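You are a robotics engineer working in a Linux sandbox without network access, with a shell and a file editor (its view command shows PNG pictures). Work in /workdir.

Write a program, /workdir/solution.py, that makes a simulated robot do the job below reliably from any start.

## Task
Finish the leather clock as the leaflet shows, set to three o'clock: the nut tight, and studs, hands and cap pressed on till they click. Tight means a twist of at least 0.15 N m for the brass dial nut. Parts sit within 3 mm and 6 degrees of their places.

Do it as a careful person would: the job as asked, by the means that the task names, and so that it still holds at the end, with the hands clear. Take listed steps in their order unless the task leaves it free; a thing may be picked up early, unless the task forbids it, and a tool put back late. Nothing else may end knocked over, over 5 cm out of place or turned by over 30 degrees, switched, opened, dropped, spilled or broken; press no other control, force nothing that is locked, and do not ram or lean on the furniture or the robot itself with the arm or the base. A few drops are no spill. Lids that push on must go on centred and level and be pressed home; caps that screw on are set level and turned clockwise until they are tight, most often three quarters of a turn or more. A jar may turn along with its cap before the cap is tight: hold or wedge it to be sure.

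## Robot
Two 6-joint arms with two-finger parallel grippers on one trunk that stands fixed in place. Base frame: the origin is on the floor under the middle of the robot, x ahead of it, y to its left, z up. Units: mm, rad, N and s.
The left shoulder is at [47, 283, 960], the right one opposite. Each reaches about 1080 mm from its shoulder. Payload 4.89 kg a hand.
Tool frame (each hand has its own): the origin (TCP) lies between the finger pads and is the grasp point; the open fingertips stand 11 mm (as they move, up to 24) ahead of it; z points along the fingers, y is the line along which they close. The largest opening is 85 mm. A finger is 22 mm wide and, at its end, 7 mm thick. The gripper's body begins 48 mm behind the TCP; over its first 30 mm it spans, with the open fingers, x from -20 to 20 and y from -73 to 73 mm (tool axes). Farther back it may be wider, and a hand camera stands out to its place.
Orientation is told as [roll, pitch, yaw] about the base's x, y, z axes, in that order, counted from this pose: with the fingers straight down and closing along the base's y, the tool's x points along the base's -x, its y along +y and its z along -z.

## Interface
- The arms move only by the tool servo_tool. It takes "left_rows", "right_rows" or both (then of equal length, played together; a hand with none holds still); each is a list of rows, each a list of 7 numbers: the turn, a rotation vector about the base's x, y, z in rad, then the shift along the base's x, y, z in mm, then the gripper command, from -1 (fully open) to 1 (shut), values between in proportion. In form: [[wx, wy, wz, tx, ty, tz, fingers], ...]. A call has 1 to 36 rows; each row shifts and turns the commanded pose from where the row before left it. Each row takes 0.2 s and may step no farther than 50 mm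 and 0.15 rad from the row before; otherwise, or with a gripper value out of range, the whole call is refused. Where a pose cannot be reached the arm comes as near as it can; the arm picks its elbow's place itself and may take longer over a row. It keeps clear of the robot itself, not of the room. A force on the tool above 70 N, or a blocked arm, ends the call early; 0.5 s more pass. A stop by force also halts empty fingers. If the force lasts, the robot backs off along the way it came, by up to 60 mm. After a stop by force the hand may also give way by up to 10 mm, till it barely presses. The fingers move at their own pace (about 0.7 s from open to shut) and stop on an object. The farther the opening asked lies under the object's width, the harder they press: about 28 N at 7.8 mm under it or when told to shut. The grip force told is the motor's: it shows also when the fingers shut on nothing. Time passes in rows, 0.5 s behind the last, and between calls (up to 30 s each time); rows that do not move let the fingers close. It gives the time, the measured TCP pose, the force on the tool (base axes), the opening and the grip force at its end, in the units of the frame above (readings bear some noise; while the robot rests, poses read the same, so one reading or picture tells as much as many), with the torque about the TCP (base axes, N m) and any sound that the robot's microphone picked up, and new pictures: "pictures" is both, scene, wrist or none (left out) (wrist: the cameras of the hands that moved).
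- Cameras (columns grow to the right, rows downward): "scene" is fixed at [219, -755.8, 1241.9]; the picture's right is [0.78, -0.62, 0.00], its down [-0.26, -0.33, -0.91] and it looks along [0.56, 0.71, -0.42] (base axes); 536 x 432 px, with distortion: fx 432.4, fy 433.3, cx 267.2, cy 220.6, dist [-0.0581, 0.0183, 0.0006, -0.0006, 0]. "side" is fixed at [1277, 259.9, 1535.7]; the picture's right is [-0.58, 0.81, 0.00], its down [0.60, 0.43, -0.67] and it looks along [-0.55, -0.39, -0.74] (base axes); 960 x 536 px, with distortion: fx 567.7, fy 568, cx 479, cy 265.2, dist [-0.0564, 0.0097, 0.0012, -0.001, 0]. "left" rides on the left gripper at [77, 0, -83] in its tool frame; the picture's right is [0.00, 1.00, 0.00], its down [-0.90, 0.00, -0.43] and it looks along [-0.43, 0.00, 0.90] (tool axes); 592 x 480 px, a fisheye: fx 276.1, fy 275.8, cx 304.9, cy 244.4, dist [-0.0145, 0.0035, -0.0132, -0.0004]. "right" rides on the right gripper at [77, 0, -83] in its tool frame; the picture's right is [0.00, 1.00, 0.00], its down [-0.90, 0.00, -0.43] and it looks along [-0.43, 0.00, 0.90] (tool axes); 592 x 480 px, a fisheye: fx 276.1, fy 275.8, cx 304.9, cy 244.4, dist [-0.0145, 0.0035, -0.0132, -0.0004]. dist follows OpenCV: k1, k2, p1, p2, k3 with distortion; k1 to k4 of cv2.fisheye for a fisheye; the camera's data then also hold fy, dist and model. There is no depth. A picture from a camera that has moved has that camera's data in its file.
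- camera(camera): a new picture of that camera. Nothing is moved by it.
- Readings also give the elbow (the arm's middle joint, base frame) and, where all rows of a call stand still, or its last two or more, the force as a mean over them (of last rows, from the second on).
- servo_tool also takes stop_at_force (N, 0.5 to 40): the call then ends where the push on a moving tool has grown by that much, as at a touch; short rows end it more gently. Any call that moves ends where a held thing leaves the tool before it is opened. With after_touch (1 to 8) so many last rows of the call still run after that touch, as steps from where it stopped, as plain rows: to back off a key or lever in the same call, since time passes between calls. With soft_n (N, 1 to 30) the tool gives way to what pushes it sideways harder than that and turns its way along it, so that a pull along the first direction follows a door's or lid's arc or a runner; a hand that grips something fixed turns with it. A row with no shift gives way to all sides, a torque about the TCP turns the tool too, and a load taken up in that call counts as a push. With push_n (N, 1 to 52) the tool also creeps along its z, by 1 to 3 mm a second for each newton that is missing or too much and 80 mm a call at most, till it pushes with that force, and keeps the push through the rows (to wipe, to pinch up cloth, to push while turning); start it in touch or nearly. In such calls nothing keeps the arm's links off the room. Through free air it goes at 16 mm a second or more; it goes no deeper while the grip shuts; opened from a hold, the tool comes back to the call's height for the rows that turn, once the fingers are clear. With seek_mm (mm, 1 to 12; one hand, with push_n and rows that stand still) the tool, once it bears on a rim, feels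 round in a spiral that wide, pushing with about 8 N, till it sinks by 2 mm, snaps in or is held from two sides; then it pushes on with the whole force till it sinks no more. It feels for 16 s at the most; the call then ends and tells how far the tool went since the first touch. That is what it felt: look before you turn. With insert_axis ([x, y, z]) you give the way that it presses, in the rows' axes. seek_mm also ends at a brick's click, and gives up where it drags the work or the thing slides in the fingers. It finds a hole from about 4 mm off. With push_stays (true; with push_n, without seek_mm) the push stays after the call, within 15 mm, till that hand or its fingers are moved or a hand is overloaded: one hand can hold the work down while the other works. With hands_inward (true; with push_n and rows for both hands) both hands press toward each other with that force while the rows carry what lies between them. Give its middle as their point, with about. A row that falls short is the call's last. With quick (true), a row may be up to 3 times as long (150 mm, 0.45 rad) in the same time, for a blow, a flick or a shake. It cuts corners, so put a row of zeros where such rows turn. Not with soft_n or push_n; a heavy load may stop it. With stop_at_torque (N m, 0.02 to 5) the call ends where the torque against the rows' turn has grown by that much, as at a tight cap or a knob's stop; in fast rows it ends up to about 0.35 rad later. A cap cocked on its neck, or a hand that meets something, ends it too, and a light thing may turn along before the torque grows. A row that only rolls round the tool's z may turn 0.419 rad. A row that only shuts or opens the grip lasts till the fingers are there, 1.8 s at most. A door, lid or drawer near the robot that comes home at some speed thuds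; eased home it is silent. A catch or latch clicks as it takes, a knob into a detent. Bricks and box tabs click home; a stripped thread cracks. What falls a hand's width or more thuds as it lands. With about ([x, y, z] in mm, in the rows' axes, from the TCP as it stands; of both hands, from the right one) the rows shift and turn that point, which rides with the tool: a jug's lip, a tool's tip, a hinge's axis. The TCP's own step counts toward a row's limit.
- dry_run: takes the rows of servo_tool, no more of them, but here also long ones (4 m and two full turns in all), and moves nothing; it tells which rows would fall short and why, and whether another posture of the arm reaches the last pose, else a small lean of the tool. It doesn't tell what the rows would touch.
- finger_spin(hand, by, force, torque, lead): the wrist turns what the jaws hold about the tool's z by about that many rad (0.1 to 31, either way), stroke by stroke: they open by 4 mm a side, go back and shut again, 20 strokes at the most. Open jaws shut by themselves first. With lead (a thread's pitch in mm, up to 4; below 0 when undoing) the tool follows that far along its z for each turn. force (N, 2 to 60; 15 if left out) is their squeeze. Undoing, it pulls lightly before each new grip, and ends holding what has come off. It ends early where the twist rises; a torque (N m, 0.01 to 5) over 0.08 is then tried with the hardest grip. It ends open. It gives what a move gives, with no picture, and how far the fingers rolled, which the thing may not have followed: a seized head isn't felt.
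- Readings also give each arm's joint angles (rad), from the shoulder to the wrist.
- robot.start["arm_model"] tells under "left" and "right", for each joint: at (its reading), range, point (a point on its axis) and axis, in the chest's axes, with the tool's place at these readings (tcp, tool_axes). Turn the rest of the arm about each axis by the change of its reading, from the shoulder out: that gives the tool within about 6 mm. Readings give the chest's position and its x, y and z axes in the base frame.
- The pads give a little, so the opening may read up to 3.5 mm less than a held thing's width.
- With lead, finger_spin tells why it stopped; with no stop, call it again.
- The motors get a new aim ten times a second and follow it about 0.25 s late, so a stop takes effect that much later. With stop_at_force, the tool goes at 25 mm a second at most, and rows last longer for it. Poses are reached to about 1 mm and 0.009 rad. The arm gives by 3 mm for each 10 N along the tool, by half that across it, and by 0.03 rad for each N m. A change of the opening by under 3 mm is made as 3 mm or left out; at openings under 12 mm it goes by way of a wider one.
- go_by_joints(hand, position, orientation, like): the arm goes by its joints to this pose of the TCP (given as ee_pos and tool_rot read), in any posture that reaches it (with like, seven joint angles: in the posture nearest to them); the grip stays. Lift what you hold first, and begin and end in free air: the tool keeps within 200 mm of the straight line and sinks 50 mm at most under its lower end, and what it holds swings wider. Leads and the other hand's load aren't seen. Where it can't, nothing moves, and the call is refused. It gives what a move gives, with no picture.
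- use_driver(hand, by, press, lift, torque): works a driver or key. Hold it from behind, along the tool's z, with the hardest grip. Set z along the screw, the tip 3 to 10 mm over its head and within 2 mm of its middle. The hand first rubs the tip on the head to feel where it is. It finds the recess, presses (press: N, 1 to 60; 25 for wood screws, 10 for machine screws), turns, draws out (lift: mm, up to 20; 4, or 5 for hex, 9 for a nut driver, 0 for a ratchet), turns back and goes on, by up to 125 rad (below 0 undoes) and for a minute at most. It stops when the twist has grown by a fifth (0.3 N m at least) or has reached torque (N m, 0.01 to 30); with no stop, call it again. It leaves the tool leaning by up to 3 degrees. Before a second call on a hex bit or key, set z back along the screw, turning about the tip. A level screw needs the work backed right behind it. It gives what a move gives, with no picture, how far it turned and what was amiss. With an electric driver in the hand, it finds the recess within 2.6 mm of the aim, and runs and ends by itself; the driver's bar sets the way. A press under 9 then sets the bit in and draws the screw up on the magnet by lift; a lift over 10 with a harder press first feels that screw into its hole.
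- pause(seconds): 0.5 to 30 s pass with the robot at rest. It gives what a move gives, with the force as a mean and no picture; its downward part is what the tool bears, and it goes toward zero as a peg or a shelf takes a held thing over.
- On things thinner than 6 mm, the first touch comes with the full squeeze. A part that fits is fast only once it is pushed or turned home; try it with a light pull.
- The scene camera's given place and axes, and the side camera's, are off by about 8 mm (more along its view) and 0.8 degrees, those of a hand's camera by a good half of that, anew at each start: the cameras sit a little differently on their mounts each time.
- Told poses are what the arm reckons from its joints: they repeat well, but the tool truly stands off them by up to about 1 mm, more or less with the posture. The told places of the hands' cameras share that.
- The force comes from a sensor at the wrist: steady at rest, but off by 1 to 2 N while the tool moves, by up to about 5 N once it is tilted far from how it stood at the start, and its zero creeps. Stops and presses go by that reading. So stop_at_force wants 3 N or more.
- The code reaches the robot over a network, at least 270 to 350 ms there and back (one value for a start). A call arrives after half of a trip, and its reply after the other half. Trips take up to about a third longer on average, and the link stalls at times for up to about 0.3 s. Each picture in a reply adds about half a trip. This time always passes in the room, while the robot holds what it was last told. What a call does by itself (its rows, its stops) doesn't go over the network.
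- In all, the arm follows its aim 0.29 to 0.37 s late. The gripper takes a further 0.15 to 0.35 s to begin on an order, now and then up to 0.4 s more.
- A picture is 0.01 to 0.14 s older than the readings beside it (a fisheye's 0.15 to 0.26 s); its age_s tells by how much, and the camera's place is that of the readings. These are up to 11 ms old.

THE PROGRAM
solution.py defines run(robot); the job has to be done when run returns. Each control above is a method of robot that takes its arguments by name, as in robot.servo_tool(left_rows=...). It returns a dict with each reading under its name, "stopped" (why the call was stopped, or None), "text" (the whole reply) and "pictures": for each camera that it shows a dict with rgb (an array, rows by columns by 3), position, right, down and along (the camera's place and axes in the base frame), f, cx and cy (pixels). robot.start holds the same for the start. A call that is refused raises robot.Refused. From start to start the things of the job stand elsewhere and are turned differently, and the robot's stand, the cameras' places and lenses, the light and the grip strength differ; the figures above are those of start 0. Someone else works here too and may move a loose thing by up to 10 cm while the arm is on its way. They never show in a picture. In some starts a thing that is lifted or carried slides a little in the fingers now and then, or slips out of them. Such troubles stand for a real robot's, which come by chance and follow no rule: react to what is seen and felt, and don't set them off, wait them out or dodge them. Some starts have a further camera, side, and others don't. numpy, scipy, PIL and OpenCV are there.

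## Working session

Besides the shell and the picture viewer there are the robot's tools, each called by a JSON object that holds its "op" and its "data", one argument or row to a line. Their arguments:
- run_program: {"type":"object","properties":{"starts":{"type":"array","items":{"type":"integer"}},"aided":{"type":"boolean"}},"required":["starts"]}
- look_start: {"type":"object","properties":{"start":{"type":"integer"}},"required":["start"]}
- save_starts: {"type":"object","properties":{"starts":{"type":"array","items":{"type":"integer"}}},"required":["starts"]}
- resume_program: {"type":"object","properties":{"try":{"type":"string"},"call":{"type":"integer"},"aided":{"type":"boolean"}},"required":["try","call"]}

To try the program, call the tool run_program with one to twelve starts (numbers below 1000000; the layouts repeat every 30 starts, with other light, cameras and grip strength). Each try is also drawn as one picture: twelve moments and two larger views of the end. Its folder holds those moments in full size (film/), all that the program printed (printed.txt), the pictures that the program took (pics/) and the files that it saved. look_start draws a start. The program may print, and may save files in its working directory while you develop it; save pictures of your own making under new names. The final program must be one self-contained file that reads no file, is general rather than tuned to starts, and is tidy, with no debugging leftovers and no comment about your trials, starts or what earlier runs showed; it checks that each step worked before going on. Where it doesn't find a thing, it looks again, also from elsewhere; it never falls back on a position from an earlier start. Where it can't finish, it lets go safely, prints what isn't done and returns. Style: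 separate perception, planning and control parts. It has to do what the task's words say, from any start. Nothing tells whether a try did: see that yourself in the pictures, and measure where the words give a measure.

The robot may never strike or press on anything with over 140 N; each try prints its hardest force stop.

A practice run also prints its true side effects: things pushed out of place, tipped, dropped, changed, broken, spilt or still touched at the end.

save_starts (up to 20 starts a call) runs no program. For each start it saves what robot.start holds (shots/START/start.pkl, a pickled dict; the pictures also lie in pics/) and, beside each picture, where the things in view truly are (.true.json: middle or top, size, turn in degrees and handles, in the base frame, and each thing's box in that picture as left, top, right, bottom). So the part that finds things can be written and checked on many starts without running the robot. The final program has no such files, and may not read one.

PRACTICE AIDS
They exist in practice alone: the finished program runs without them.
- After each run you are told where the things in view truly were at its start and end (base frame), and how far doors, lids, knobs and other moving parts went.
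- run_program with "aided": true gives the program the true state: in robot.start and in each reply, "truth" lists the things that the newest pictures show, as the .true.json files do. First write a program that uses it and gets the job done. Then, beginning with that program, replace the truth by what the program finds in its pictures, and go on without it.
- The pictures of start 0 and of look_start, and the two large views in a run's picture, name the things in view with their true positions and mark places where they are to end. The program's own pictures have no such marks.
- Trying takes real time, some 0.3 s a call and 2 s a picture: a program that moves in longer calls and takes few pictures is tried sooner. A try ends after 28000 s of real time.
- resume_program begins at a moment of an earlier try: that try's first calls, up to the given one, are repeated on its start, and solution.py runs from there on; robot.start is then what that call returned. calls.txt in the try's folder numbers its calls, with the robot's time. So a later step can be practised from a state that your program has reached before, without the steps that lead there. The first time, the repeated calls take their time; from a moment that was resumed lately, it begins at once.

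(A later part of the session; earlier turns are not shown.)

```bash
cd /workdir && cat src/c4_plan.py
```

```text
HOVER, CEILING, FLOOR_GAP, LEAST_ROOM = 45.0, 80.0, 1.2, 0.12
LOWEST_PITCH, SEAT_LEAN = np.radians(19), np.radians(35)
WRIST_BALL = 62 * np.vstack([np.sin(a) * CIRCLE[::step] - np.cos(a) * UP for a, step in ((0, 48), (0.5, 8), (1, 4), (1.5, 4))])


class Seat:
    """A part's place on the dial. It first meets its hole or shaft `entry` mm above home and slides freely down to `slack`."""

    def __init__(self, shape, place, entry, slack, turn_from_noon=0.0, press_opening=0.0, label=""):
        self.shape, self.entry, self.slack, self.press_opening = shape, entry, slack, press_opening
        self.pose, self.name = Pose(place, about(2, turn_from_noon)), shape.name + label


def stud_seat(shape, hour):
    return Seat(shape, HOLE_CIRCLE * heading(-hour * HOUR), 8, 1.8, label=f" at {hour} o'clock")


SEATS = ([stud_seat(TURQUOISE, 12)] + [stud_seat(PYRAMID, hour) for hour in (3, 6, 9)]
         + [stud_seat(ROUND, hour) for hour in range(1, 12) if hour % 3]
         + [Seat(ROSETTE, 0 * UP, 16.5, 0, 0, 20), Seat(NUT, 8 * UP, 8.5, 3), Seat(HOUR_HAND, 17.5 * UP, 8.5, 1.5, -3 * HOUR, 8.5),
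            Seat(MINUTE_HAND, 26.3 * UP, 8.2, 1.5, 0, 6), Seat(CAP, 34.1 * UP, 5.9, 1)])


def like_turns(shape):
    """The turns about its own axis that leave a part looking the same."""
    count = 1 if shape.blade else 4 if shape.square else 24
    return about(2, np.arange(count) * 2 * np.pi / count)


@lru_cache(None)
def gripper_points(width):
    """Points on the fingers' ends, on their knuckles and on the gripper's body, ever farther apart."""
    shares = np.linspace(0, 1, 40)[:, None, None, None]
    points = np.vstack([(piece + shares * (piece[:, None] - piece)).reshape(-1, 3) for piece in gripper_pieces(width)])
    zones = np.digitize(fingertip(width) - points[:, 2], (25, 52))
    return [points[zones == zone][np.unique(np.round(points[zones == zone] / spacing), axis=0, return_index=True)[1]]
            for zone, spacing in enumerate((5, 8, 14))]


def placed(p, R, points):
    return np.swapaxes(R.astype(np.float32) @ points.T.astype(np.float32), -1, -2) + p[..., None, :].astype(np.float32)


def gap_over(relief, points):
    return (points[..., 2] - relief.at(points)).min(-1)


def wrist_points(side, p, R, q):
    """Points on the undersides of the three wrist housings."""
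    mirror = MIRROR if side == "left" else np.eye(3)
    pitch = (q[:, 1] + q[:, 2] - q[:, 3])[:, None]
    last = p - HAND_LENGTH * R[:, :, 2]
    middle = last - WRIST_LINK * (np.cos(pitch) * heading(q[:, 0]) @ mirror - np.sin(pitch) * UP)
    first = middle - SIDE_STEP * heading(q[:, 0] + np.pi / 2) @ mirror
    return np.concatenate([centre[:, None] + WRIST_BALL for centre in (last, middle, first)], 1)


class Space:
    """The room that is left for the arms."""

    def __init__(self, relief):
        self.relief = relief
        self.wide = Relief(cv2.dilate(relief.heights, np.ones((15, 15), np.uint8)))
        self.wider = Relief(cv2.dilate(relief.heights, np.ones((31, 31), np.uint8)))

    @cached_property
    def near(self):
        return {margin: self.relief.grown(margin) for margin in (1, 3, 5)}

    def headroom(self, side, p, R, points):
        """How far the tool's points and the wrist stay above things."""
        q, _ = joints_for(side, p, R)
        return np.minimum(gap_over(self.wide, placed(p, R, points)), gap_over(self.wider, wrist_points(side, p, R, q)))

    def costs(self, side, p, R, width, opening):
        """How awkward tool poses are for closing or opening the fingers; infinite where they can't be taken."""
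        cost = np.full(len(p), np.inf)
        tips = np.array([(x, y, fingertip(width)) for x in (-11, 11) for y in (-width / 2 - 7, width / 2 + 7)])
        at = np.nonzero((R[:, 2, 2] < -np.sin(LOWEST_PITCH)) & (np.abs(R[:, 2, 1]) < 0.62))[0]
        at = at[gap_over(self.relief, placed(p[at], R[at], tips)) > FLOOR_GAP]
        room = np.min([joints_for(side, p[at] + offset, R[at])[1] for offset in (0, -HOVER * R[at, :, 2], HOVER * UP)], 0)
        at, room = at[room > LEAST_ROOM], room[room > LEAST_ROOM]
        ends, knuckles, body = gripper_points(round(opening))
        free = self.headroom(side, p[at], R[at], body[::5]) > 2
        at, room = at[free], room[free]
        ends = placed(p[at], R[at], np.vstack([ends, gripper_points(round(width))[0][::2]]))
        gaps = {margin: gap_over(relief, ends) for margin, relief in self.near.items()}
        cost[at] = (ramp(room, 0.6, LEAST_ROOM) + 0.5 * (np.arccos(np.minimum(-R[at, 2, 2], 1)) ** 2 + (R[at, 2, 1] / 0.25) ** 2)
                    + 0.4 * (gaps[5] < FLOOR_GAP) + 1.6 * (gaps[3] < FLOOR_GAP) + 0.5 * ramp(gaps[1], 2.5, FLOOR_GAP))
        cost[at[gaps[1] < FLOOR_GAP]] = np.inf
        at = at[gaps[1] >= FLOOR_GAP]
        knuckles = placed(p[at], R[at], knuckles)
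        clear = np.minimum(self.headroom(side, p[at], R[at], body), gap_over(self.near[3], knuckles))
        cost[at] += np.where(clear > 2, 0.5 * ramp(np.minimum(clear, gap_over(self.wide, knuckles)), 8, 2), np.inf)
        return cost


def sight_cost(R):
    """How badly the hand's camera sees what lies before the fingers, for being too low."""
    return np.where(R[..., 2, 0] < -0.5, np.inf, 1.5 * ramp(R[..., 2, 0], 0, -0.5) ** 2)


class Grips:
    """Ways to hold a part between the pads, as tool poses in the part's own frame."""

    def __init__(self, p, R, widths, costs):
        self.p, self.R, self.widths, self.own_costs = p, R, widths, costs
        self.leans = np.arccos(np.clip(-R[:, 2, 2], -1, 1))
        self.lowest = p[:, 2] + R[:, 2, 2] * fingertip(widths) - 11 * np.abs(R[:, 2, 0])

    def __getitem__(self, index):
        return Pose(self.p[index], self.R[index])

    def only(self, which):
        return Grips(self.p[which], self.R[which], self.widths[which], self.own_costs[which])

    def costs(self, space, side, places, axes, play, lifts=0.0, blind=False):
        """A table of costs, with a row for each pose of the part and a column for each grip. Unless blind, the camera must look down."""
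        p = placed(places + np.zeros((len(axes), 3)), axes, self.p) + np.multiply.outer(lifts, UP)
        R = axes[:, None] @ self.R
        table = np.empty(p.shape[:2])
        for width in np.unique(self.widths):
            same = self.widths == width
            table[:, same] = space.costs(side, p[:, same].reshape(-1, 3), R[:, same].reshape(-1, 3, 3),
                                         width, width + 2 * play).reshape(len(axes), -1)
        return table if blind else table + sight_cost(R)


def single_grip(tool, width):
    return Grips(tool.p[None], tool.R[None], np.array([width]), np.zeros(1))


def pad_depths(p, R, width, points):
    """How far inside the pads' outline points lie, for each tool pose."""
    seen = (points - p[:, None]) @ R
    return np.minimum(11 - np.abs(seen[..., 0]), fingertip(width) - seen[..., 2])


@lru_cache(None)
def true_grips(shape):
    """Grips on opposite walls, which leave the part in a known pose in the hand."""
    leans = np.radians(np.r_[-170:-40:10, -40:41:5, 50:181:10])
    spins = np.radians(np.arange(0, 360, 15)) if shape.blade else [0.0]
    lean, spin, depth, shift = (a.ravel() for a in np.meshgrid(leans, spins, (-0.5, 1, 2, 3.2, 4.5, 6.5), (-8.5, -6, -3, 0, 3, 6, 8.5)))
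    width = 2 * shape.radius
    R = about(2, spin) @ about(1, lean) @ DOWNWARD
    p = np.mean(shape.wall) * UP - R[:, :, 0] * shift[:, None] - R[:, :, 2] * (fingertip(width) - depth)[:, None]
    wall = level_grid(np.linspace(-6, 6, 5) * shape.square, [0], 0) + np.linspace(*shape.wall, 9)[:, None] * UP
    hold = np.clip(pad_depths(p, R, width, wall.reshape(-1, 3)), 0, 5).mean(1)
    return Grips(p, R, np.full(len(p), width), 2.5 * ramp(hold, 3.2, 1) ** 2 + np.abs(shift) / 30).only(hold > 1.1)


def rough_grips(part, rng, count=12000):
    """Grips across any two sides of a part as it lies, good enough to carry it to a better place."""
    spin, lean, roll, depth, shift = rng.uniform((0, -0.9, -0.3, 1, -9.5), (2 * np.pi, 0.9, 0.3, 6, 9.5), (count, 5)).T
    R = part.pose.R.T @ about(2, spin) @ about(0, roll) @ about(1, lean) @ DOWNWARD
    body = part.shape.points[part.shape.points[:, 0] <= part.shape.radius + 0.5][::2]
    across = R[:, :, 1].astype(np.float32) @ body.T
    touches = [ramp(side - side.max(1, keepdims=True), -1.5, 0) for side in (across, -across)]
    one, other = (touch @ body / touch.sum(1, keepdims=True) for touch in touches)
    skew = np.linalg.norm(np.cross(unit(one - other), R[:, :, 1]), axis=1)
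    widths = 2 * np.ceil(np.ptp(across, axis=1) / 2 - 0.2)
    p = (one + other) / 2 - R[:, :, 0] * shift[:, None] - R[:, :, 2] * (fingertip(widths) - depth)[:, None]
    hold = np.min([pad_depths(p, R, widths[:, None], point[:, None])[:, 0] for point in (one, other)], 0)
    return Grips(p, R, widths, 3 * skew + 3 * ramp(hold, 4.5, 0.5) ** 2).only((hold > 0.5) & (skew < 0.7))


class Move:
    """One carry: which hand takes a part how, and where it sets it down (nowhere, if it goes to its seat).

    `cost` counts the whole way to the seat, `risk` the taking alone. With `pull`, the part is only dragged that far."""

    def __init__(self, cost, risk=np.inf, side=None, taken=None, grip=None, width=0.0, play=0.0, rest=None, pull=None):
        self.cost, self.risk, self.side, self.taken, self.grip = cost, risk, side, taken, grip
        self.width, self.opening, self.rest, self.pull = width, width + 2 * play, rest, pull


def cheapest(moves):
    return min(moves, key=lambda move: move.cost, default=Move(np.inf))


def seat_poses(space, side, seat, dial, grips):
    """For each way round that a part may be seated and each grip: the cost, and how far above home the fingers let it go."""
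    gaps = np.maximum(seat.slack, 1.7 - grips.lowest)
    home = dial.pose @ seat.pose
    axes = home.R @ like_turns(seat.shape)
    usable = (grips.leans < (0.05 if seat.shape is NUT else SEAT_LEAN + 0.01)) & (gaps < seat.entry - 3.2)
    table = np.full((len(axes), len(gaps)), np.inf)
    if usable.any():
        table[:, usable] = grips.only(usable).costs(space, side, home.p, axes, 3, gaps[usable] + 2 * (seat.shape is NUT))
    return axes, table + 1.5 * ramp(seat.entry - gaps, 6, 3.2) + 1.5 * grips.leans ** 2, gaps


class Planner:
    """Chooses the next carry of a part toward its seat."""
    PLAY, DETOUR = 4.0, 1.5

    def __init__(self, scene, part, seat, chance=0.0, likely_side=None):
        self.scene, self.part, self.seat, self.shape, self.chance = scene, part, seat, part.shape, chance
        self.space = Space(scene.obstacles(part))
        self.rng = np.random.default_rng()
        self.seating, self.taking = {}, {}
        self.bother = {side: 0.6 * (likely_side not in (None, side)) for side in SIDES}
        self.open_space = Space(scene.obstacles(part, blade=False)) if self.shape.blade else self.space
        self.spots = self.free_spots()

    def free_spots(self):
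        """Bare places on the mat, with room around them."""
        bench, part = self.scene.bench, self.part
        spots = bench.pose.apply(level_grid(np.arange(30, 320, 15), np.arange(-330, 331, 15), 0).reshape(-1, 3))
        bare = np.abs(self.open_space.relief.heights - bench.level) < 0.5
        room = cv2.distanceTransform((self.open_space.relief.heights < bench.level + 0.5).astype(np.uint8), cv2.DIST_L2, 3)
        cells = self.space.relief.cells(spots)
        local = bench.pose.inverse().apply(spots)
        usable = bare[cells] & (room[cells] > self.shape.radius + 18) & ((local[:, 0] > LABEL[1] + 20) | (np.abs(local[:, 1]) > LABEL[3] + 20))
        worth = np.minimum(room[cells], 70) - 0.15 * local[:, 0] - 0.02 * np.linalg.norm(spots - part.middle, axis=1)
        chosen = []
        for spot in spots[usable][np.argsort(-worth[usable])]:
            if len(chosen) < 8 and all(np.linalg.norm(spot - other) > 70 for other in chosen):
                chosen.append(spot)
        return np.array(chosen)

    def upright_axes(self):
        """The part's axes, turned about its own axis so that y is level where its shape allows."""
        axes = self.part.pose.R
        return frame(axes[:, 2], -UP) if len(like_turns(self.shape)) > 4 and self.part.tilt > 0.03 else axes

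    def take(self, side, play):
        """The grips by which a hand can take the part, with the cost of each and the part's axes that go with it."""
        if (side, play) not in self.taking:
            grips, axes = true_grips(self.shape), self.upright_axes() @ like_turns(self.shape)
            table = grips.costs(self.space, side, self.part.pose.p, axes, play) + grips.own_costs + 0.6 * (self.PLAY - play)
            table += self.bother[side] + self.chance * self.rng.random(table.shape)
            usable = np.isfinite(table.min(0))
            self.taking[side, play] = grips.only(usable), table.min(0)[usable], axes[table.argmin(0)[usable]]
        return self.taking[side, play]

    def straight_to_seat(self, side, play):
        grips, costs, axes = self.take(side, play)
        if not len(costs) or np.abs(self.shape.rests - self.part.tilt).min() > 0.03:
            return Move(np.inf)
        whole = costs + seat_poses(self.open_space, side, self.seat, self.scene.dial, grips)[1].min(0)
        best = whole.argmin()
        return Move(whole[best], costs[best], side, Pose(self.part.pose.p, axes[best]), grips[best], grips.widths[best], play)

    def rest_poses(self, tilt):
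        """The part's places and axes as it would rest at the free spots, where that leaves it clear of everything."""
        axes = about(2, np.arange(12) * HOUR) @ about(1, tilt)
        heights = 0.6 - (axes[:, 2] @ self.shape.points.T).min(1)
        places = (self.spots[:, None] - axes @ self.shape.middle * [1, 1, 0] + heights[:, None] * UP).reshape(-1, 3)
        axes = np.tile(axes, (len(self.spots), 1, 1))
        points = placed(places, axes, self.shape.points[::3])
        clear = (gap_over(self.open_space.wide, points) > 0) & (self.scene.bench.beyond_mat(points).max(1) == 0)
        return places[clear], axes[clear]

    def onward_costs(self, places, axes):
        """What it would cost to take the part from each of these poses to its seat."""
        costs = np.full(len(axes), np.inf)
        for side in SIDES:
            if side not in self.seating:
                grips = true_grips(self.shape)
                grips = grips.only((grips.own_costs < 1.5) & ((np.abs(grips.R[:, 1, 1]) > 0.99) | (self.shape.blade is None)))
                seating = seat_poses(self.open_space, side, self.seat, self.scene.dial, grips)[1].min(0) + grips.own_costs
                self.seating[side] = grips.only(np.isfinite(seating)), seating[np.isfinite(seating)]
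            grips, seating = self.seating[side]
            for flip in (0.0, np.pi) if len(seating) and not self.shape.blade else (0.0,) * bool(len(seating)):
                costs = np.minimum(costs, (grips.costs(self.open_space, side, places, axes @ about(2, flip), self.PLAY) + seating).min(1))
        return costs

    def set_down(self, side, play, places, axes, further):
        """The best carry to one of these poses, given what each would cost further on."""
        grips, costs, taken = self.take(side, play)
        keep = np.argsort(further)[:16]
        keep = keep[np.isfinite(further[keep])]
        if not len(costs) or not len(keep):
            return Move(np.inf)
        flips = about(2, np.array([0.0] if self.shape.blade else [0, np.pi]))
        places, axes = np.repeat(places[keep], len(flips), 0), (axes[keep, None] @ flips).reshape(-1, 3, 3)
        ranked = np.argsort(costs)
        kinds = np.round(grips.R[ranked].reshape(-1, 9)[:, [2, 5, 8]], 2)
        few = np.concatenate([ranked[(kinds == kind).all(1)][:2 if self.shape.blade else 14] for kind in np.unique(kinds, axis=0)])
        tips = places[:, 2:] + axes[:, 2] @ (grips.p + grips.R[:, :, 2] * fingertip(grips.widths)[:, None])[few].T
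        drops = np.clip(self.scene.bench.level + 2 - tips + 11 * np.abs(axes[:, 2] @ grips.R[few, :, 0].T), 0, 4)
        table = (0.5 * grips.only(few).costs(self.open_space, side, places, axes, self.PLAY, drops, True) + costs[few] + 0.5 * drops
                 + np.repeat(further[keep], len(flips))[:, None])
        row, column = np.unravel_index(table.argmin(), table.shape)
        best = few[column]
        return Move(table.min(), costs[best], side, Pose(self.part.pose.p, taken[best]), grips[best], grips.widths[best], play,
                    Pose(places[row] + drops[row, column] * UP, axes[row]))

    def by_way_of_rest(self, play):
        """A carry to a pose from which the part can go to its seat; failing that, to one that is nearer upright."""
        moves = []
        for tilt in self.shape.rests if any(len(self.take(side, play)[1]) for side in SIDES) else ():
            places, axes = self.rest_poses(tilt)
            further = self.onward_costs(places, axes) + self.DETOUR + 1.2 * (tilt == 0 and self.shape.pin > 0)
            if tilt < self.part.tilt - 0.3:
                further = np.minimum(further, 9 + tilt)
            moves += [self.set_down(side, play, places, axes, further + self.chance * self.rng.random(len(further))) for side in SIDES]
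        return cheapest(moves)

    def put_aside(self, side, grips, costs, play):
        """The best carry to a free spot as the part lies, turned about the vertical at most."""
        few, pose = np.argsort(costs)[:20], self.part.pose
        if not len(few) or not len(self.spots):
            return Move(np.inf)
        axes = np.tile(about(2, np.arange(6) * np.pi / 3) @ pose.R, (len(self.spots), 1, 1))
        places = np.repeat(self.spots, 6, 0) - axes @ self.shape.middle * [1, 1, 0] + (2 + pose.p[2] - self.part.points[:, 2].min()) * UP
        table = 0.3 * grips.only(few).costs(self.open_space, side, places, axes, play, blind=True) + costs[few]
        table[gap_over(self.open_space.wide, placed(places, axes, self.shape.points[::3])) < 0] = np.inf
        row, column = np.unravel_index(table.argmin(), table.shape)
        best = few[column]
        return Move(table.min(), costs[best], side, pose, grips[best], grips.widths[best], play, Pose(places[row], axes[row]))

    def roughly_aside(self, play):
        grips, pose = rough_grips(self.part, self.rng), self.part.pose
        own = grips.own_costs + 0.6 * (self.PLAY - play) + self.chance * self.rng.random(len(grips.p))
        return cheapest([self.put_aside(side, grips, grips.costs(self.space, side, pose.p, pose.R[None], play)[0] + own
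                                        + self.bother[side], play) for side in SIDES])

    def drag(self, count=20000):
        """A short pull with shut fingertips on the part's top, toward where it has more room."""
        points, relief = self.part.points, self.open_space.relief
        top = points[points[:, 2] > points[:, 2].max() - 0.6].mean(0)
        room = cv2.distanceTransform((relief.heights < points[:, 2].min() + 3).astype(np.uint8), cv2.DIST_L2, 5)
        way, length, spin, lean, roll, x, y = self.rng.uniform(
            (0, 8, 0, 0, -0.15, -10, -4), (2 * np.pi, 25, 2 * np.pi, 0.55, 0.15, 10, 4), (count, 7)).T
        pulls = length[:, None] * heading(way)
        on_way = room[relief.cells(self.part.middle + np.linspace(0, 1, 5)[:, None, None] * pulls)]
        usable = (on_way.min(0) > on_way[0] - 1) & (self.part.middle[0] + pulls[:, 0] > self.scene.bench.table_edge + 20)
        R = about(2, spin) @ about(0, roll) @ about(1, -lean) @ DOWNWARD
        x = np.where(lean < 0.1, x, 11 + np.minimum(x / 3, self.shape.radius * np.sin(lean) / 2))
        p = top - np.einsum("nij,nj->ni", R, np.c_[x, y, np.full(count, fingertip(0))])
        R = R @ about(2, np.pi * (np.arange(count) % 2))
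        own = sight_cost(R) + np.abs(y) / 4 + 0.3 * np.maximum(x - 10, 0) + 0.05 * length + 0.25 * np.maximum(30 - on_way[-1], 0)
        p, R, pulls, own = (some[usable] for some in (p, R, pulls, own))
        moves = []
        for side in SIDES if len(p) else ():
            costs = sum(self.open_space.costs(side, p + shift, R, 0, 0) for shift in (0, pulls)) / 2 + own + self.bother[side]
            best = costs.argmin()
            touch = self.part.pose.inverse() @ Pose(p[best], R[best])
            moves.append(Move(costs[best], 0, side, self.part.pose, touch, pull=pulls[best]))
        return cheapest(moves)

    def onward(self, play):
        best = cheapest([self.straight_to_seat(side, play) for side in SIDES])
        return best if best.cost < 3.3 else cheapest([best, self.by_way_of_rest(play)])

    def next_move(self):
        """The first of these ways that is easy enough, else the least risky: onward, just aside, or a drag."""
        tried = []
        for way, handicap in ((lambda: self.onward(self.PLAY), 0), (lambda: self.onward(self.PLAY / 2), 0),
                              (lambda: self.roughly_aside(self.PLAY), 1), (lambda: self.roughly_aside(self.PLAY / 2), 1), (self.drag, 6)):
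            move = way()
            if np.isfinite(move.cost):
                tried.append((move.risk + handicap, len(tried), move))
                if min(tried)[0] < 3.5:
                    break
        return min(tried)[2] if tried else None


def plan_press(space, seat, dial, likely_side):
    """Which hand presses a part home with its fingertips, and the tool's pose on the dial as the part gets there."""
    spin, lean = (np.radians(a.ravel()) for a in np.meshgrid(np.arange(0, 360, 15), np.arange(-28, 29, 4)))
    R, home = about(2, spin) @ about(1, lean) @ DOWNWARD, dial.pose @ seat.pose
    crown = seat.shape.points[seat.shape.points[:, 0] <= seat.shape.radius] @ home.R.T
    height = (R[:, :, 2] @ crown.T / R[:, 2:, 2]).max(1)
    p = home.p + height[:, None] * UP - R[:, :, 2] * fingertip(seat.press_opening) + R[:, :, 1] * 3.5 * seat.shape.square
    costs = np.array([space.costs(side, p + 2 * UP, R, seat.press_opening, seat.press_opening) + 12 * lean ** 2
                      + 0.5 * (side != likely_side) + 0.1 * np.abs(joints_for(side, p, R)[0][:, 5]) for side in SIDES])
    side, best = np.unravel_index(costs.argmin(), costs.shape)
    return (SIDES[side], dial.pose.inverse() @ Pose(p[best], R[best])) if np.isfinite(costs.min()) else None


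class Guess:
    """Where a hole may lie around its reckoned place, given the places where it was not."""

    def __init__(self, spread, capture):
        self.places, self.capture = level_grid(np.arange(-7, 7.1, 0.25), np.arange(-7, 7.1, 0.25), 0), capture
        self.odds = (1 + (self.places ** 2).sum(-1) / spread ** 2 / 3) ** -2.5

    def likeliest(self):
        return self.places.reshape(-1, 3)[blur(self.odds, 2 * self.capture).argmax()]

    def rule_out(self, place):
        self.odds *= 1 - 0.93 * np.exp(-(np.linalg.norm((self.places - place)[..., :2], axis=-1) / self.capture) ** 4)


def route(side, start, goal, space, points):
    """Tool poses that lead up, across and to above a goal, with the wrist's joints turning evenly on the way."""
    first, last = (joints_for(side, pose.p, pose.R)[0] for pose in (start, goal))
    count = int(np.ceil(max(np.abs(last - first).max() / 0.12, np.linalg.norm(goal.p - start.p) / 40, 1)))
    shares = np.linspace(0, 1, count + 1)[:, None]
    p, R = start.p + shares * (goal.p - start.p), tool_axes_for(side, first + shares * (last - first))
    inward = (MIRROR @ BASE if side == "left" else BASE) - p
    for _ in range(40):
        p[:, 2] += np.maximum(-space.headroom(side, p, R, points), 0)
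        short = joints_for(side, p, R)[0][:, 2] < 0.14
        if not short.any():
            break
        p[short] += 4 * unit(inward[short] * [1, 1, 0])
    return [Pose(*pose) for pose in zip(p, R)]


def viewpoint(side, start, eyes, eye_costs, target, space, spin=None):
    """A tool pose that puts the camera at one of the eyes with the target in good view, or None."""
    turns, nods, rolls = (np.radians(a.ravel()) for a in np.meshgrid(np.arange(0, 360, 15), (-16, -6, 4, 12, 20), (-30, -15, 0, 15, 30)))
    R = frame((target - eyes)[:, None], -heading(turns)) @ (about(1, nods) @ about(0, rolls))
    p = eyes[:, None] - R @ CAMERA_MOUNT.p
    q, room = joints_for(side, p, R)
    motion = 0.5 * np.abs(q - joints_for(side, start.p, start.R)[0]).max(-1) if spin is None else 3 * np.abs(q[..., 5] - spin)
    cost = (np.reshape(eye_costs, (-1, 1)) + ((nods - 0.15) / 0.3) ** 2 + (rolls / 0.5) ** 2 + motion).ravel()
    order = np.argsort(cost)
    order = order[room.ravel()[order] > 0.15][:4000]
    points = np.vstack(gripper_points(85))[::3]
    for first in range(0, len(order), 200):
        batch = order[first:first + 200]
        free = batch[space.headroom(side, p.reshape(-1, 3)[batch], R.reshape(-1, 3, 3)[batch], points) > 0]
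        if len(free):
            return Pose(p.reshape(-1, 3)[free[0]], R.reshape(-1, 3, 3)[free[0]])
    return None
```

```bash
cd /workdir && cat src/e_look.py src/f_task.py
```

```text
def outward(side):
    return 1 if side == "left" else -1


class Lookout:
    """Takes the pictures that keep the scene up to date."""
    CALIBRATION = ((-130, 0, 0), (-40, 110, 0.3), (-60, -90, -1.3), (-60, 60, 1.3), (-20, -20, 2.6), (-100, 70, -2.4), (-90, -50, 0.6))

    def __init__(self, arms):
        self.arms, self.scene, self.rng = arms, None, np.random.default_rng()
        self.mistakes, self.troubled = [], False

    def first_sight(self, side):
        hand = self.arms.hands[side]
        for x, y in ((720, 120), (720, -60), (780, 250), (640, 30), (800, 30)):
            eye = np.array([x, outward(side) * y, hand.robot.start[f"{side}_ee_pos"][2] + 90])
            view = self.arms.view(side, eye, eye + [40, 0, -390], spin=0)
            ring = view and find_hole_ring(view)
            if ring:
                return ring[0], [view]
        raise Stuck("the dial is nowhere to be seen")

    def calibrate(self, side):
        """Looks at the dial's holes from all round till they tell how the hand's camera sits."""
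        for _ in range(3):
            centre, views = self.first_sight(side)
            self.arms.keep_above(centre[2] + SHAFT_HEIGHT + 15, centre[0] + 170)
            for count, (ahead, aside, spin) in enumerate(self.CALIBRATION, 1):
                away = unit((centre - BASE * [1, -outward(side), 1]) * [1, 1, 0])
                view = self.arms.view(side, centre + ahead * away - aside * outward(side) * np.cross(UP, away) + 185 * UP, centre, spin=spin)
                ring = view and find_hole_ring(view)
                if ring:
                    centre = np.r_[ring[0][:2], centre[2]]
                    views.append(view)
                found = calibrate(views) if count > 4 and len(views) > 5 else None
                if found:
                    return views, found[1]
        raise Stuck("the dial's holes can't be made out")

    def sweep(self, side, mat, rows, scatter=0.0):
        views = []
        for count, u in enumerate(rows):
            for v in np.array([25, 160, 295, 430])[::-1 if count % 2 else 1] * outward(side):
                spot = mat.apply([u, v, 0]) + scatter * self.rng.normal(size=3) * [1, 1, 0]
                eyes = spot + np.array([(0, 0, 230), (-25, 0, 230), (-50, 0, 230), (-50, 0, 270), (-90, 0, 270)])
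                views.append(self.arms.view(side, eyes, spot, np.arange(5), 2.6))
        return [view for view in views if view]

    def get_to_know(self):
        """Calibrates both cameras, then finds the mat, the dial and the parts."""
        seen = {side: self.calibrate(side) for side in SIDES}
        level = np.mean([centre[2] for _, centre in seen.values()])
        for side, (views, centre) in seen.items():
            hand = self.arms.hands[side]
            hand.mount, centre = calibrate(views, level) or calibrate(views)
            for view in views:
                view.set_mount(hand.mount)
            hand.tint = mat_tint(views[-2:], centre)
            for view in views:
                view.tint = hand.tint
        first = [view for views, _ in seen.values() for view in views]
        mat = find_mat(first, level - DIAL_HEIGHT) or Pose(centre - [175, 0, DIAL_HEIGHT], np.eye(3))
        self.arms.keep_above(level + SHAFT_HEIGHT + 15, mat.p[0] + MAT_DEPTH + 40)
        for scatter in (0, 20, 30):
            views = [view for side in SIDES[::-1] for view in self.sweep(side, mat, (70, 210, 345), scatter)]
            found = find_mat(views + first, mat.p[2])
            if found:
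                break
        else:
            raise Stuck("the mat can't be made out")
        bench = Bench(found, views)
        bench.clutter, bench.sheets = map_clutter(views, bench, [], 90)
        self.scene = Scene(bench, Dial(np.r_[centre[:2], level], 0))
        self.arms.keep_off(self.scene)
        self.find_dial()
        self.add_parts(views, {shape: shape.count for shape in SHAPES})
        bench.clutter, bench.sheets = map_clutter(views, bench, self.scene.loose, 24)
        self.redraw()

    def redraw(self):
        self.scene.redraw()
        self.arms.keep_off(self.scene)

    def around(self, side, place, count, height=150.0, radius=70.0, earlier=()):
        """Pictures of a place from sides that differ from each other and from those of earlier ones."""
        patch, views = place + level_grid((-9, 0, 9), (-9, 0, 9), 0), []
        eyes = (place + radius * CIRCLE[::4, None] + (height + np.array([0, 25, 55]))[:, None] * UP).reshape(-1, 3)
        costs = np.array([6 * self.scene.screen.hides(patch, eye).mean() for eye in eyes]) + (eyes[:, 2] - place[2] - height) / 30
        for _ in range(count):
            stale = sum(5 * ramp(np.linalg.norm((eyes - view.pose.p)[:, :2], axis=1), 1.7 * radius, 0.3 * radius) for view in [*earlier, *views])
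            views += filter(None, [self.arms.view(side, eyes, place, costs + stale)])
        return views

    def find_dial(self):
        """Finds the dial anew, wherever it has got to and however it is turned."""
        dial, side, views = self.scene.dial, self.arms.active, []
        for count in range(12):
            new = self.around(side, dial.centre, 1, 215 + 70 * (count % 4 == 3), 70, views)
            centre = find_face(new[0], dial.centre, 150) if new else None
            if centre is None:
                continue
            views = views + new if np.linalg.norm(centre - dial.centre) < 5 else []
            dial.centre = centre
            noon = find_noon(views, dial, self.scene.bench) if views else None
            if noon is not None:
                dial.noon = noon
                dial.noon = true_noon(views, dial)
                return self.redraw()
        raise Stuck("the dial is nowhere to be seen")

    def check_dial(self, hand):
        """The hand's picture if it shows the dial about where it was; otherwise the dial is looked for, and None."""
        dial, view = self.scene.dial, hand.look()
        centre = find_face(view, dial.centre, 12)
        if centre is None or np.linalg.norm(centre - dial.centre) > 3.5:
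            self.find_dial()
            return None
        dial.centre = centre
        dial.noon = true_noon([view], dial)
        return view

    def add_parts(self, views, wanted, margin=70.0):
        scene = self.scene
        found = find_parts(wanted, views, scene, scene.loose + scene.dial.parts + self.mistakes, margin)
        scene.loose += found
        return found

    def search(self, shape, near, thoroughness):
        """Looks for a missing part: around where it last was, else over the whole bench."""
        scene = self.scene
        if near is not None:
            side = self.arms.active
            views = self.around(side, np.r_[near[:2], scene.bench.level], 3, 220, 80)
            if any(part.fill > 0.5 for part in self.add_parts(views, {shape: 1}, 200)):
                return
        self.mistakes = self.mistakes if thoroughness % 3 < 2 else []
        self.find_dial()
        views = [view for side in SIDES for view in self.sweep(side, scene.bench.pose, (30, 190, 345), 20)]
        present = [part.shape for part in scene.loose + scene.dial.parts]
        self.add_parts(views, {kind: max(kind.count - present.count(kind), kind is shape) for kind in SHAPES}, 100 + 50 * thoroughness)

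    def refit(self, part, views, leeway=9.0):
        place = np.r_[part.middle[:2], max(part.points[:, 2].min(), self.scene.bench.table) + 8]
        return Fitter(part.shape, place, views, self.scene, self.scene.others(part), leeway).fit(expected=part)

    def inspect(self, side, part):
        """Measures a part's pose, and its neighbours', from close by; None if it isn't there."""
        views = self.around(side, part.middle, 3)
        fit = self.refit(part, views) if views else None
        if fit is None or fit.fill < 0.2 or fit.merit < 6:
            return None
        part.pose, part.fill = fit.pose, fit.fill
        for other in self.scene.loose:
            if other is not part and np.linalg.norm(other.points - part.middle, axis=1).min() < 40:
                fit = self.refit(other, views, 4.0)
                if fit.fill > 0.5 and not overlap(fit, part):
                    other.pose = fit.pose
        return views

    def last_look(self, hand, part, views):
        """How far from its reckoned place a part shows to a hand that is about to take it."""
        view, others, middle = hand.look(), self.scene.others(part), part.middle
        fits = [Fitter(part.shape, middle, some, self.scene, others, 3.0).refine(middle, part.pose.R, (0.9, 0.9, 0, 0, 0, 0), 7)
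                for some in ([view], views + [view])]
        if fits[0].fill < 0.35 * part.fill or np.linalg.norm(fits[0].middle - middle) > 3:
            raise Mishap(f"the {part.shape.name} is no longer where it was")
        return 0.6 * fits[0].middle + 0.4 * fits[1].middle - middle


class Clockmaker:
    """Puts the clock together, part by part."""
    TRIES, NUT_TORQUE = 16, 0.22

    def __init__(self, robot):
        self.arms = Arms(robot)
        self.lookout = Lookout(self.arms)
        self.to_do = list(SEATS)
        self.last_seen = None

    @property
    def scene(self):
        return self.lookout.scene

    def work(self):
        self.lookout.get_to_know()
        while self.to_do:
            self.install(self.to_do[0])
            self.to_do.pop(0)

    def install(self, seat):
        """Gets a part into its seat and fast, whatever happens on the way."""
        in_seat, setbacks, searches = False, 0, 0
        for _ in range(self.TRIES + 6):
            try:
                if self.lookout.troubled:
                    self.recover()
                if not in_seat and not any(part.shape is seat.shape for part in self.scene.loose):
                    self.lookout.search(seat.shape, self.last_seen, searches)
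                    self.last_seen, searches = None, searches + 1
                in_seat = in_seat or self.advance(seat, min(0.6 * setbacks, 2.5))
                if in_seat and self.fasten(seat):
                    return self.scene.dial.fitted.append((seat.shape, seat.pose))
                in_seat = False
            except Mishap as mishap:
                print(f"{seat.name}: {mishap}; trying again")
                self.lookout.troubled, setbacks = True, setbacks + 1
            if setbacks > self.TRIES or searches > 6:
                break
        raise Stuck(f"the {seat.name} could not be put on")

    def recover(self):
        """Empties the hands, lifts them clear and makes sure of the dial."""
        for hand in self.arms.hands.values():
            if hand.load and hand.width > 4:
                self.put_away(hand)
            elif hand.load:
                self.last_seen, hand.load = hand.pose.p, None
        self.lookout.find_dial()
        self.lookout.troubled = False

    def choose(self, seat, chance):
        """The part of the right kind that has most room around it and lies nearest."""
        parts = [part for part in self.scene.loose if part.shape is seat.shape]
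        hand, bench = self.arms.hands[self.arms.active], self.scene.bench
        return min(parts, default=None, key=lambda part: np.linalg.norm(part.middle - hand.pose.p) + 3 * bench.beyond_mat(part.middle)
                   + 300 * ramp(part.fill, 0.6, 0.2) + 300 * chance * self.lookout.rng.random())

    def advance(self, seat, chance):
        """Makes the next carry toward a seat; says whether a part sits in it now."""
        part, lookout = self.choose(seat, chance), self.lookout
        if part is None:
            return False
        move = Planner(self.scene, part, seat, chance).next_move()
        side = move.side if move else "left" if part.middle[1] > 0 else "right"
        for _ in range(2):
            views = lookout.inspect(side, part)
            if views is None:
                self.scene.loose.remove(part)
                lookout.mistakes.append(part)
                self.last_seen = part.middle
                return False
            if part.tilt < 0.3 and np.linalg.norm((part.pose.p - (self.scene.dial.pose @ seat.pose).p) * [1, 1, 0.5]) < 2.5:
                self.scene.loose.remove(part)
                return True
            move = Planner(self.scene, part, seat, chance, side).next_move()
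            if move is None:
                raise Mishap("no hand can get at it")
            if move.side == side:
                break
            side = move.side
        hand = self.arms.hands[move.side]
        if move.pull is not None:
            self.drag(hand, part, move, views)
            return False
        self.take(hand, part, move, views)
        if move.rest:
            self.set_down(hand, move.rest)
            return False
        self.insert(hand, seat)
        return True

    def close_in(self, hand, part, move, views):
        """Hovers over a part and has a last look; gives the part's pose as the hand will meet it."""
        tool = move.taken @ move.grip
        hand.opening = move.opening
        self.arms.travel(hand.side, tool.shifted(-HOVER * tool.R[:, 2]))
        return move.taken.shifted(self.lookout.last_look(hand, part, views))

    def take(self, hand, part, move, views):
        taken = self.close_in(hand, part, move, views)
        tool = taken @ move.grip
        near = tool.shifted(-20 * tool.R[:, 2])
        if hand.follow([near], 5, 1, stop_at_force=8):
            hand.settle(near, 0.6, 1)
            hand.follow([tool], 3, 1, stop_at_force=5)
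        if np.linalg.norm(hand.pose.p - tool.p) > 2.5:
            hand.follow([tool.shifted(-HOVER * tool.R[:, 2])], 10)
            raise Mishap("the fingers met something")
        hand.grip(0)
        if hand.width < 5 or (abs(hand.width - move.width) > 2.5 and not move.rest):
            hand.grip(move.opening)
            hand.rise(HOVER, 10)
            raise Mishap("the fingers did not close on it as they should")
        held = hand.pose.inverse() @ taken
        held.R = move.grip.R.T
        held.p[1] = move.grip.inverse().p[1]
        hand.load = Part(part.shape, held)
        self.scene.loose.remove(part)
        hand.rise(25, 6)

    def drag(self, hand, part, move, views):
        tool = self.close_in(hand, part, move, views) @ move.grip
        hand.follow([tool.shifted(4 * UP)], 4, 1, stop_at_force=6)
        hand.follow([tool.shifted(-3.5 * UP)], 0.8, 1, stop_at_force=3)
        hand.follow([Pose(hand.pose.p + move.pull - 1.5 * UP, tool.R)], 2, 2, stop_at_force=15)
        hand.rise(20, 4)
        part.pose = part.pose.shifted(move.pull)

    def set_down(self, hand, rest):
        tool, shape = rest @ hand.load.pose.inverse(), hand.load.shape
        self.arms.travel(hand.side, tool.shifted(10 * UP))
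        hand.follow([tool.shifted(-0.8 * UP)], 1.8, 1, stop_at_force=4)
        hand.let_go()
        hand.rise(25, 8)
        self.scene.loose.append(Part(shape, rest.shifted((self.scene.bench.level - rest.apply(shape.points)[:, 2].min()) * UP), trust=0.15))

    def put_away(self, hand):
        """Lays what the hand holds on a free spot."""
        planner = Planner(self.scene, Part(hand.load.shape, hand.pose @ hand.load.pose), None)
        move = planner.put_aside(hand.side, single_grip(hand.load.pose.inverse(), hand.width), np.zeros(1), planner.PLAY)
        if np.isinf(move.cost):
            raise Stuck("there is no room to put a part down")
        self.set_down(hand, move.rest)

    def insert(self, hand, seat):
        """Carries the held part over its seat, lowers it in and lets go."""
        shape, dial, grip = seat.shape, self.scene.dial, hand.load.pose.inverse()
        start = 2.5 + (seat.entry if shape.pin else SHAFT_HEIGHT - seat.pose.p[2])
        view = None
        for _ in range(4):
            axes, costs, gaps = seat_poses(Space(self.scene.obstacles()), hand.side, seat, dial, single_grip(grip, 2 * shape.radius))
            tools = [Pose((dial.pose @ seat.pose).p, R) @ grip for R in axes]
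            now = joints_for(hand.side, hand.pose.p, hand.pose.R)[0]
            costs = costs[:, 0] + [0.15 * np.abs(joints_for(hand.side, tool.p, tool.R)[0] - now).max() for tool in tools]
            if np.isinf(costs.min()):
                raise Mishap("the hand can't bring it there as it holds it")
            tool, on_dial = tools[costs.argmin()], dial.pose.R.T @ axes[costs.argmin()]
            self.arms.travel(hand.side, tool.shifted(start * UP - 32 * tool.R[:, 2]))
            view = self.lookout.check_dial(hand)
            if view:
                break
        else:
            raise Mishap("the dial can't be made out from above the seat")
        place = (dial.pose @ seat.pose).p
        home = Pose(find_hole(view, place) if shape.pin else place, dial.pose.R @ on_dial) @ grip
        self.feel_in(hand, home, seat, start, gaps[0])
        if shape is not NUT:
            hand.let_go(3)
            hand.rise(start + 10, 8)

    def feel_in(self, hand, home, seat, start, gap):
        """Lowers a part till it is well in; where it bears on something, lifts it and tries beside."""
        guess, height = Guess(0.8, 1.0 if seat.shape.pin else 0.7), start
        for _ in range(20):
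            aside = guess.likeliest()
            above = home.shifted(aside + height * UP)
            hand.follow([above], 5, 1, stop_at_force=10)
            hand.settle(above)
            hand.follow([home.shifted(aside + gap * UP)], 1.2 if seat.shape.pin else 2, 2, stop_at_force=4)
            reached = hand.pose.p - home.p
            if reached[2] < max(seat.entry - 2.3, gap + 0.9):
                break
            guess.rule_out(reached)
            height = min(reached[2] + 2.5, start + 4)
            hand.rise(2.5)
        else:
            hand.rise(start + 10, 8)
            raise Mishap("it would not go in")
        if not seat.shape.pin and seat.shape is not NUT and reached[2] > gap + 1:
            hand.follow([home.shifted(aside + (gap - 3) * UP)], 1.2, 1, stop_at_force=9)
            hand.follow([hand.pose])

    def fasten(self, seat):
        """Makes a seated part fast; says whether it was found there."""
        if seat.shape is NUT:
            return self.tighten(seat)
        if not self.press(seat):
            return False
        if seat.shape.blade:
            self.set_time(seat)
        return True

    def over_dial(self, side, on_dial, opening):
        """Brings a hand over a pose that is given on the dial, and gives that pose as the hand then sees it."""
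        hand, dial = self.arms.hands[side], self.scene.dial
        hand.opening = opening
        tool = dial.pose @ on_dial
        self.arms.travel(side, tool.shifted(max(35, dial.centre[2] + SHAFT_HEIGHT + 36 - tool.p[2]) * UP))
        return dial.pose @ on_dial if self.lookout.check_dial(hand) else None

    def press(self, seat):
        """Presses a part down with the fingertips till it clicks; says whether it was there to be pressed."""
        for force in (22, 26, 32, 40) if seat.shape is not ROSETTE else (6, 10, 16, 22):
            planned = plan_press(Space(self.scene.obstacles()), seat, self.scene.dial, self.arms.active)
            if planned is None:
                raise Mishap("no hand can press it")
            hand = self.arms.hands[planned[0]]
            tool = self.over_dial(*planned, seat.press_opening)
            if tool is None:
                continue
            clicks = hand.clicks
            if hand.follow([tool.shifted(7 * UP)], 4, 1, stop_at_force=8):
                hand.settle(tool.shifted(7 * UP), 0.6, 1)
            hand.follow([tool.shifted(-(3 + force / 1.8) * UP)], 1.3, 1, stop_at_force=force)
            height, stopped = hand.pose.p[2] - tool.p[2], hand.stopped
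            hand.follow([hand.pose.shifted(15 * UP)], 6)
            if height < -4 or not stopped:
                self.last_seen = tool.p
                return False
            if height < 2.2 and (hand.clicks > clicks or force > 22 or seat.shape is ROSETTE):
                return True
        raise Mishap("it did not go home")

    def tighten(self, seat):
        """Turns the nut down its thread till it is tight."""
        hand = self.arms.hands[self.arms.active]
        for _ in range(10):
            hand.spin(by=12, force=30, torque=self.NUT_TORQUE, lead=1.0)
            if hand.stopped and "torque" in hand.stopped:
                hand.rise(45, 10)
                self.lookout.find_dial()
                return True
        raise Mishap("it did not get tight")

    def set_time(self, seat):
        """Checks where a clock hand points, and turns it by its hub where it is off."""
        for _ in range(4):
            side, dial = self.arms.active, self.scene.dial
            views = self.lookout.around(side, dial.centre, 2, 185, 50)
            centres = [find_face(view, dial.centre, 12) for view in views]
            if not views or any(centre is None or np.linalg.norm(centre - dial.centre) > 3 for centre in centres):
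                self.lookout.find_dial()
                continue
            dial.noon = true_noon(views, dial)
            error = turn_error(seat.shape, dial.pose @ seat.pose, views, self.scene)
            if abs(error) < np.radians(3):
                return
            hand, width = self.arms.hands[side], 2 * seat.shape.radius
            on_dial = [seat.pose @ Pose((fingertip(width) + 3) * UP, about(2, error + flip) @ DOWNWARD) for flip in (0, np.pi)]
            on_dial = max(on_dial, key=lambda pose: joints_for(side, (dial.pose @ pose).p, about(2, -error / 2) @ (dial.pose @ pose).R)[1])
            tool = self.over_dial(side, on_dial, width + 9)
            if tool and hand.follow([tool], 3, 1, stop_at_force=6):
                hand.grip(0)
                hand.follow([Pose(hand.pose.p, about(2, -error * share) @ hand.pose.R) for share in np.linspace(0.2, 1, 5)], rest=1)
                hand.let_go()
            hand.rise(40, 10)
        raise Mishap("it does not point where it should")

    def leave(self):
        """Empties the hands and takes them away from the bench."""
        for side, hand in self.arms.hands.items():
            try:
                if hand.load and hand.width > 4:
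                    self.put_away(hand)
            except (Mishap, Stuck):
                hand.follow([hand.pose.shifted(-150 * UP)], 4, stop_at_force=4) if hand.width > 4 else None
                hand.let_go()
            hand.load = None
            try:
                self.arms.park(side)
            except Mishap:
                hand.rise(60, 10)


def run(robot):
    maker = Clockmaker(robot)
    try:
        maker.work()
    except (Stuck, Mishap, robot.Refused) as trouble:
        print(f"Giving up: {trouble}. Not done: {', '.join(seat.name for seat in maker.to_do)}.")
    else:
        print("The clock is finished and set to three o'clock.")
    finally:
        maker.leave()
```

```bash
cd /workdir && sed -n '/SEAT rosette/,$p' runs/021_start8/log.txt | cut -c1-190; echo; sed -n '/SEAT minute/,$p' runs/021_start18/log.txt | cut -c1-190 | head -70
```

```text
 1665 c651 SEAT rosette real 1324
 1685 c658   fit rosette [647.9 186.8 747.2] tilt 0 b11 fill 0.86 merit 2024 moved 0.6 truth d[0.1 1.2 0.8] tilt 0 v161
 1685 c658   move right cost 0.86 risk 0.64 el 89 lean 0 w 52.40 60.40 seat 
 1693 c661   last look [ 0.7 -0.   0. ] offset [ 0.5 -1.6 -0.6] v162
 1705 c666   held [-0.1  0.  22.7] vs plan [-0.1  0.  -0. ] w 52.40
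 1720 c672   in at [-0.2 -0.4  0.8] tool [ 0.1 -0.5  0. ] gap 0.00 pecks 0 w 52.40 v163
 1724 c674   press
 1740 c680     follow 6 err [0.1 0.3 5.4] tool [-0.5 -0.3 -5.4] dF [-0.3  0.6  1.3] STOP
 1741 c681 SEAT nut real 1372
 1764 c688   fit nut [929.8 295.3 747.7] tilt 0 b-81 fill 1.02 merit 641 moved 0.5 truth d[-0.8 -0.3  0.3] tilt 0 v167
 1764 c688   move left cost 1.32 risk 1.05 el 89 lean 0 w 27.00 35.00 seat 
 1772 c691   last look [0.1 0.1 0. ] offset [0.2 0.  0.3] v168
 1783 c696   held [-5.5  0.  25.7] vs plan [ 0.5  0.  -0.7] w 26.80
 1796 c701     follow 4 err [-0.2  0.1  2.5] tool [ 0.2 -0.  -2.5] dF [-1.5  0.7  4.2] STOP
 1796 c701   in at [-0.2  0.1  5.5] tool [0.2 0.  0. ] gap 3.00 pecks 0 w 26.80 v169
 1850 c702   spin [785.  -42.4 810.7] None ['fingers rolled: 12.008']
 1895 c703   spin [785.6 -42.8 809. ] None ['fingers rolled: 12.008']
 1949 c704   spin [785.5 -42.9 807.1] None ['fingers rolled: 12.008']
 1975 c705    stopped finger_spin the twist at the wrist rose to the torque asked for
 1975 c705   spin [785.6 -42.9 807. ] the twist at the wrist rose to the torque asked for ['fingers rolled: 1.676', 'stopped: the twist at the wrist rose to the torque asked for']
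 1980 c708   find_dial [784.9 -42.8 773. ] 2.57 v170
 1980 c708 SEAT hour hand real 1573
 1999 c715   fit hour hand [ 766.4 -393.8  748.1] tilt 0 b-74 fill 1.08 merit 582 moved 0.3 truth d[-0.3  1.4  0.2] tilt 0 v173
 1999 c715   move right cost 0.36 risk 0.36 el 89 lean 0 w 17.00 25.00 seat 
 2008 c716     follow  err [-1.5  1.7  0.4] tool [ 2.  -1.  -0.4] dF [-0.1 -1.6 -1.2] 
 2010 c718   last look [-0.3 -0.1  0. ] offset [ 0.  -1.8 -0.5] v174
 2020 c722   held [ 0.5  0.  25.2] vs plan [0.5 0.  0. ] w 17.20
 2032 c727     follow 4 err [-0.1  0.1  0.4] tool [ 0.1 -0.1 -0.4] dF [-1.   2.5  1.8] STOP
 2032 c727   in at [-0.1  0.1  1.9] tool [ 0.1 -0.1  0. ] gap 1.50 pecks 0 w 17.20 v175
 2036 c729   press
 2053 c735    heard snap
 2053 c735     follow 22 err [ 0.1  0.1 15.8] tool [ -0.1  -0.1 -15.8] dF [-0.3 -0.3  2. ] STOP
 2061 c740   turn error 0.00 v178
 2061 c740 SEAT minute hand real 1621
 2072 c746   fit minute hand [ 777.3 -242.8  747.2] tilt 0 b167 fill 1.11 merit 633 moved 0.4  v181
 2072 c746   move right cost 1.09 risk 1.03 el 85 lean 4 w 15.00 23.00 seat 
 2082 c749   last look [-0.2  0.5  0. ] offset [-0.  -1.1 -0.3] v182
 2092 c753   held [ 3.8 -0.  26.7] vs plan [0.5 0.  0.3] w 14.80
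 2110 c760   in at [-0.3 -0.3  1.1] tool [ 0.1 -0.4 -0. ] gap 1.50 pecks 0 w 14.80 v183
 2113 c762   press
 2129 c768    heard snap
 2129 c768     follow 22 err [-0.3 -0.5 15.7] tool [  0.5   0.2 -15.7] dF [-1.  -1.   3.8] STOP
 2137 c773   turn error -1.50 v186
 2137 c773 SEAT cap real 1674
 2153 c779   fit cap [ 933.6 -330.8  749.2] tilt 0 b4 fill 0.87 merit 165 moved 0.1  v189
 2153 c779   move right cost 1.43 risk 0.84 el 89 lean 0 w 13.00 21.00 seat 
 2162 c782   last look [ 0.3 -0.1  0. ] offset [ 0.1 -1.6 -0.4] v190
 2173 c787   held [ 2.7  0.  26.2] vs plan [-0.3  0.  -0.1] w 12.80
 2186 c794     follow 4 err [-0.1  0.4  0.3] tool [-0.4  0.3 -0.3] dF [0.7 1.1 1.9] STOP
 2186 c794   in at [-0.1  0.4  1.3] tool [-0.4  0.3  0. ] gap 1.00 pecks 0 w 12.80 v191
 2190 c796   press
 2202 c801    heard snap
 2202 c801     follow 22 err [ 0.1  0.2 16. ] tool [ -0.3   0.1 -16. ] dF [-1.8 -0.9  2.3] STOP
 2204 c802 PRINT The clock is finished and set to three o'clock.
 2208 c803 END real 1716

 2035 c748 SEAT minute hand real 1605
 2048 c754   fit minute hand [ 711.3 -371.9  754.2] tilt 12 b-53 fill 0.75 merit 423 moved 1.7  v181
 2048 c754   move right cost 2.55 risk 0.18 el 77 lean 0 w 15.00 23.00 rest [ 641.6 -356.7  744.6] tilt 0 
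 2059 c757   last look [-0.1 -0.4  0. ] offset [ 0.5  1.  -0.1] v182
 2071 c763 PRINT minute hand: the fingers did not close on it as they should; trying again
 2074 c765   find_dial [781.  -27.6 773.4] 359.29 v183
 2089 c771   fit minute hand [ 712.  -371.5  753.9] tilt 11 b-56 fill 0.09 merit 7 moved 0.8  v186
 2100 c777   found 0 v189
 2105 c779   find_dial [780.9 -27.2 773.4] 359.29 v190
 2186 c828   found 0 v214
 2200 c830   find_dial [779.6 -27.7 773.4] 359.33 v215
 2259 c857     follow  err [-1.6  1.  -0.8] tool [-2.   0.4  0.4] dF [-0.2  0.7 -0.5] 
 2290 c880   found 1 v239
 2290 c880       minute hand [940.5 463.6 739.1] tilt 0 b29 fill 0.38 merit 10
 2312 c886   fit minute hand [945.  480.6 739.1] tilt 0 b92 fill 0.32 merit 0 moved 17.6  v242
 2323 c892   found 1 v245
 2323 c892       minute hand [868.  282.1 762.1] tilt 24 b-38 fill 0.69 merit 11
 2340 c898   fit minute hand [874.4 283.2 762.3] tilt 74 b-178 fill -0.76 merit 0 moved 6.5  v248
 2351 c904   found 1 v251
 2351 c904       minute hand [985.5 465.1 739.1] tilt 0 b91 fill 0.69 merit 98
 2367 c910   fit minute hand [976.8 473.1 739.1] tilt 0 b86 fill 0.31 merit 0 moved 11.8  v254
 2379 c916   found 0 v257
 2388 c918   find_dial [779.5 -27.8 773.4] 359.37 v258
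 2477 c968   found 1 v282
 2477 c968       minute hand [969.  464.2 739.8] tilt 17 b89 fill 0.44 merit 12
 2501 c974   fit minute hand [963.1 470.1 739.1] tilt 0 b111 fill 0.32 merit 0 moved 8.3  v285
 2512 c980   found 1 v288
 2512 c980       minute hand [833.8 284.6 760. ] tilt 4 b0 fill 0.21 merit 8
 2522 c982   find_dial [779.5 -27.7 773.4] 359.31 v289
 2580 c1009     follow  err [ 2.1 -0.1 -0.8] tool [ 1.1 -1.8  0.9] dF [-0.3  1.   0.1] 
 2610 c1032   found 1 v313
 2610 c1032       minute hand [ 741.  -418.3  741.9] tilt 24 b111 fill 0.40 merit 58
 2635 c1038   fit minute hand [843.6 284.6 760.1] tilt 57 b152 fill -0.83 merit 0 moved 9.8  v316
 2654 c1045   fit minute hand [ 743.7 -416.8  742.9] tilt 10 b125 fill 0.15 merit 18 moved 3.3  v319
 2664 c1051   found 0 v322
 2670 c1053   find_dial [780.9 -26.9 773.4] 359.34 v323
 2757 c1103   found 0 v347
 2757 c1103 PRINT Giving up: the minute hand could not be put on. Not done: minute hand, cap.
 2780 c1104 END real 2115
```

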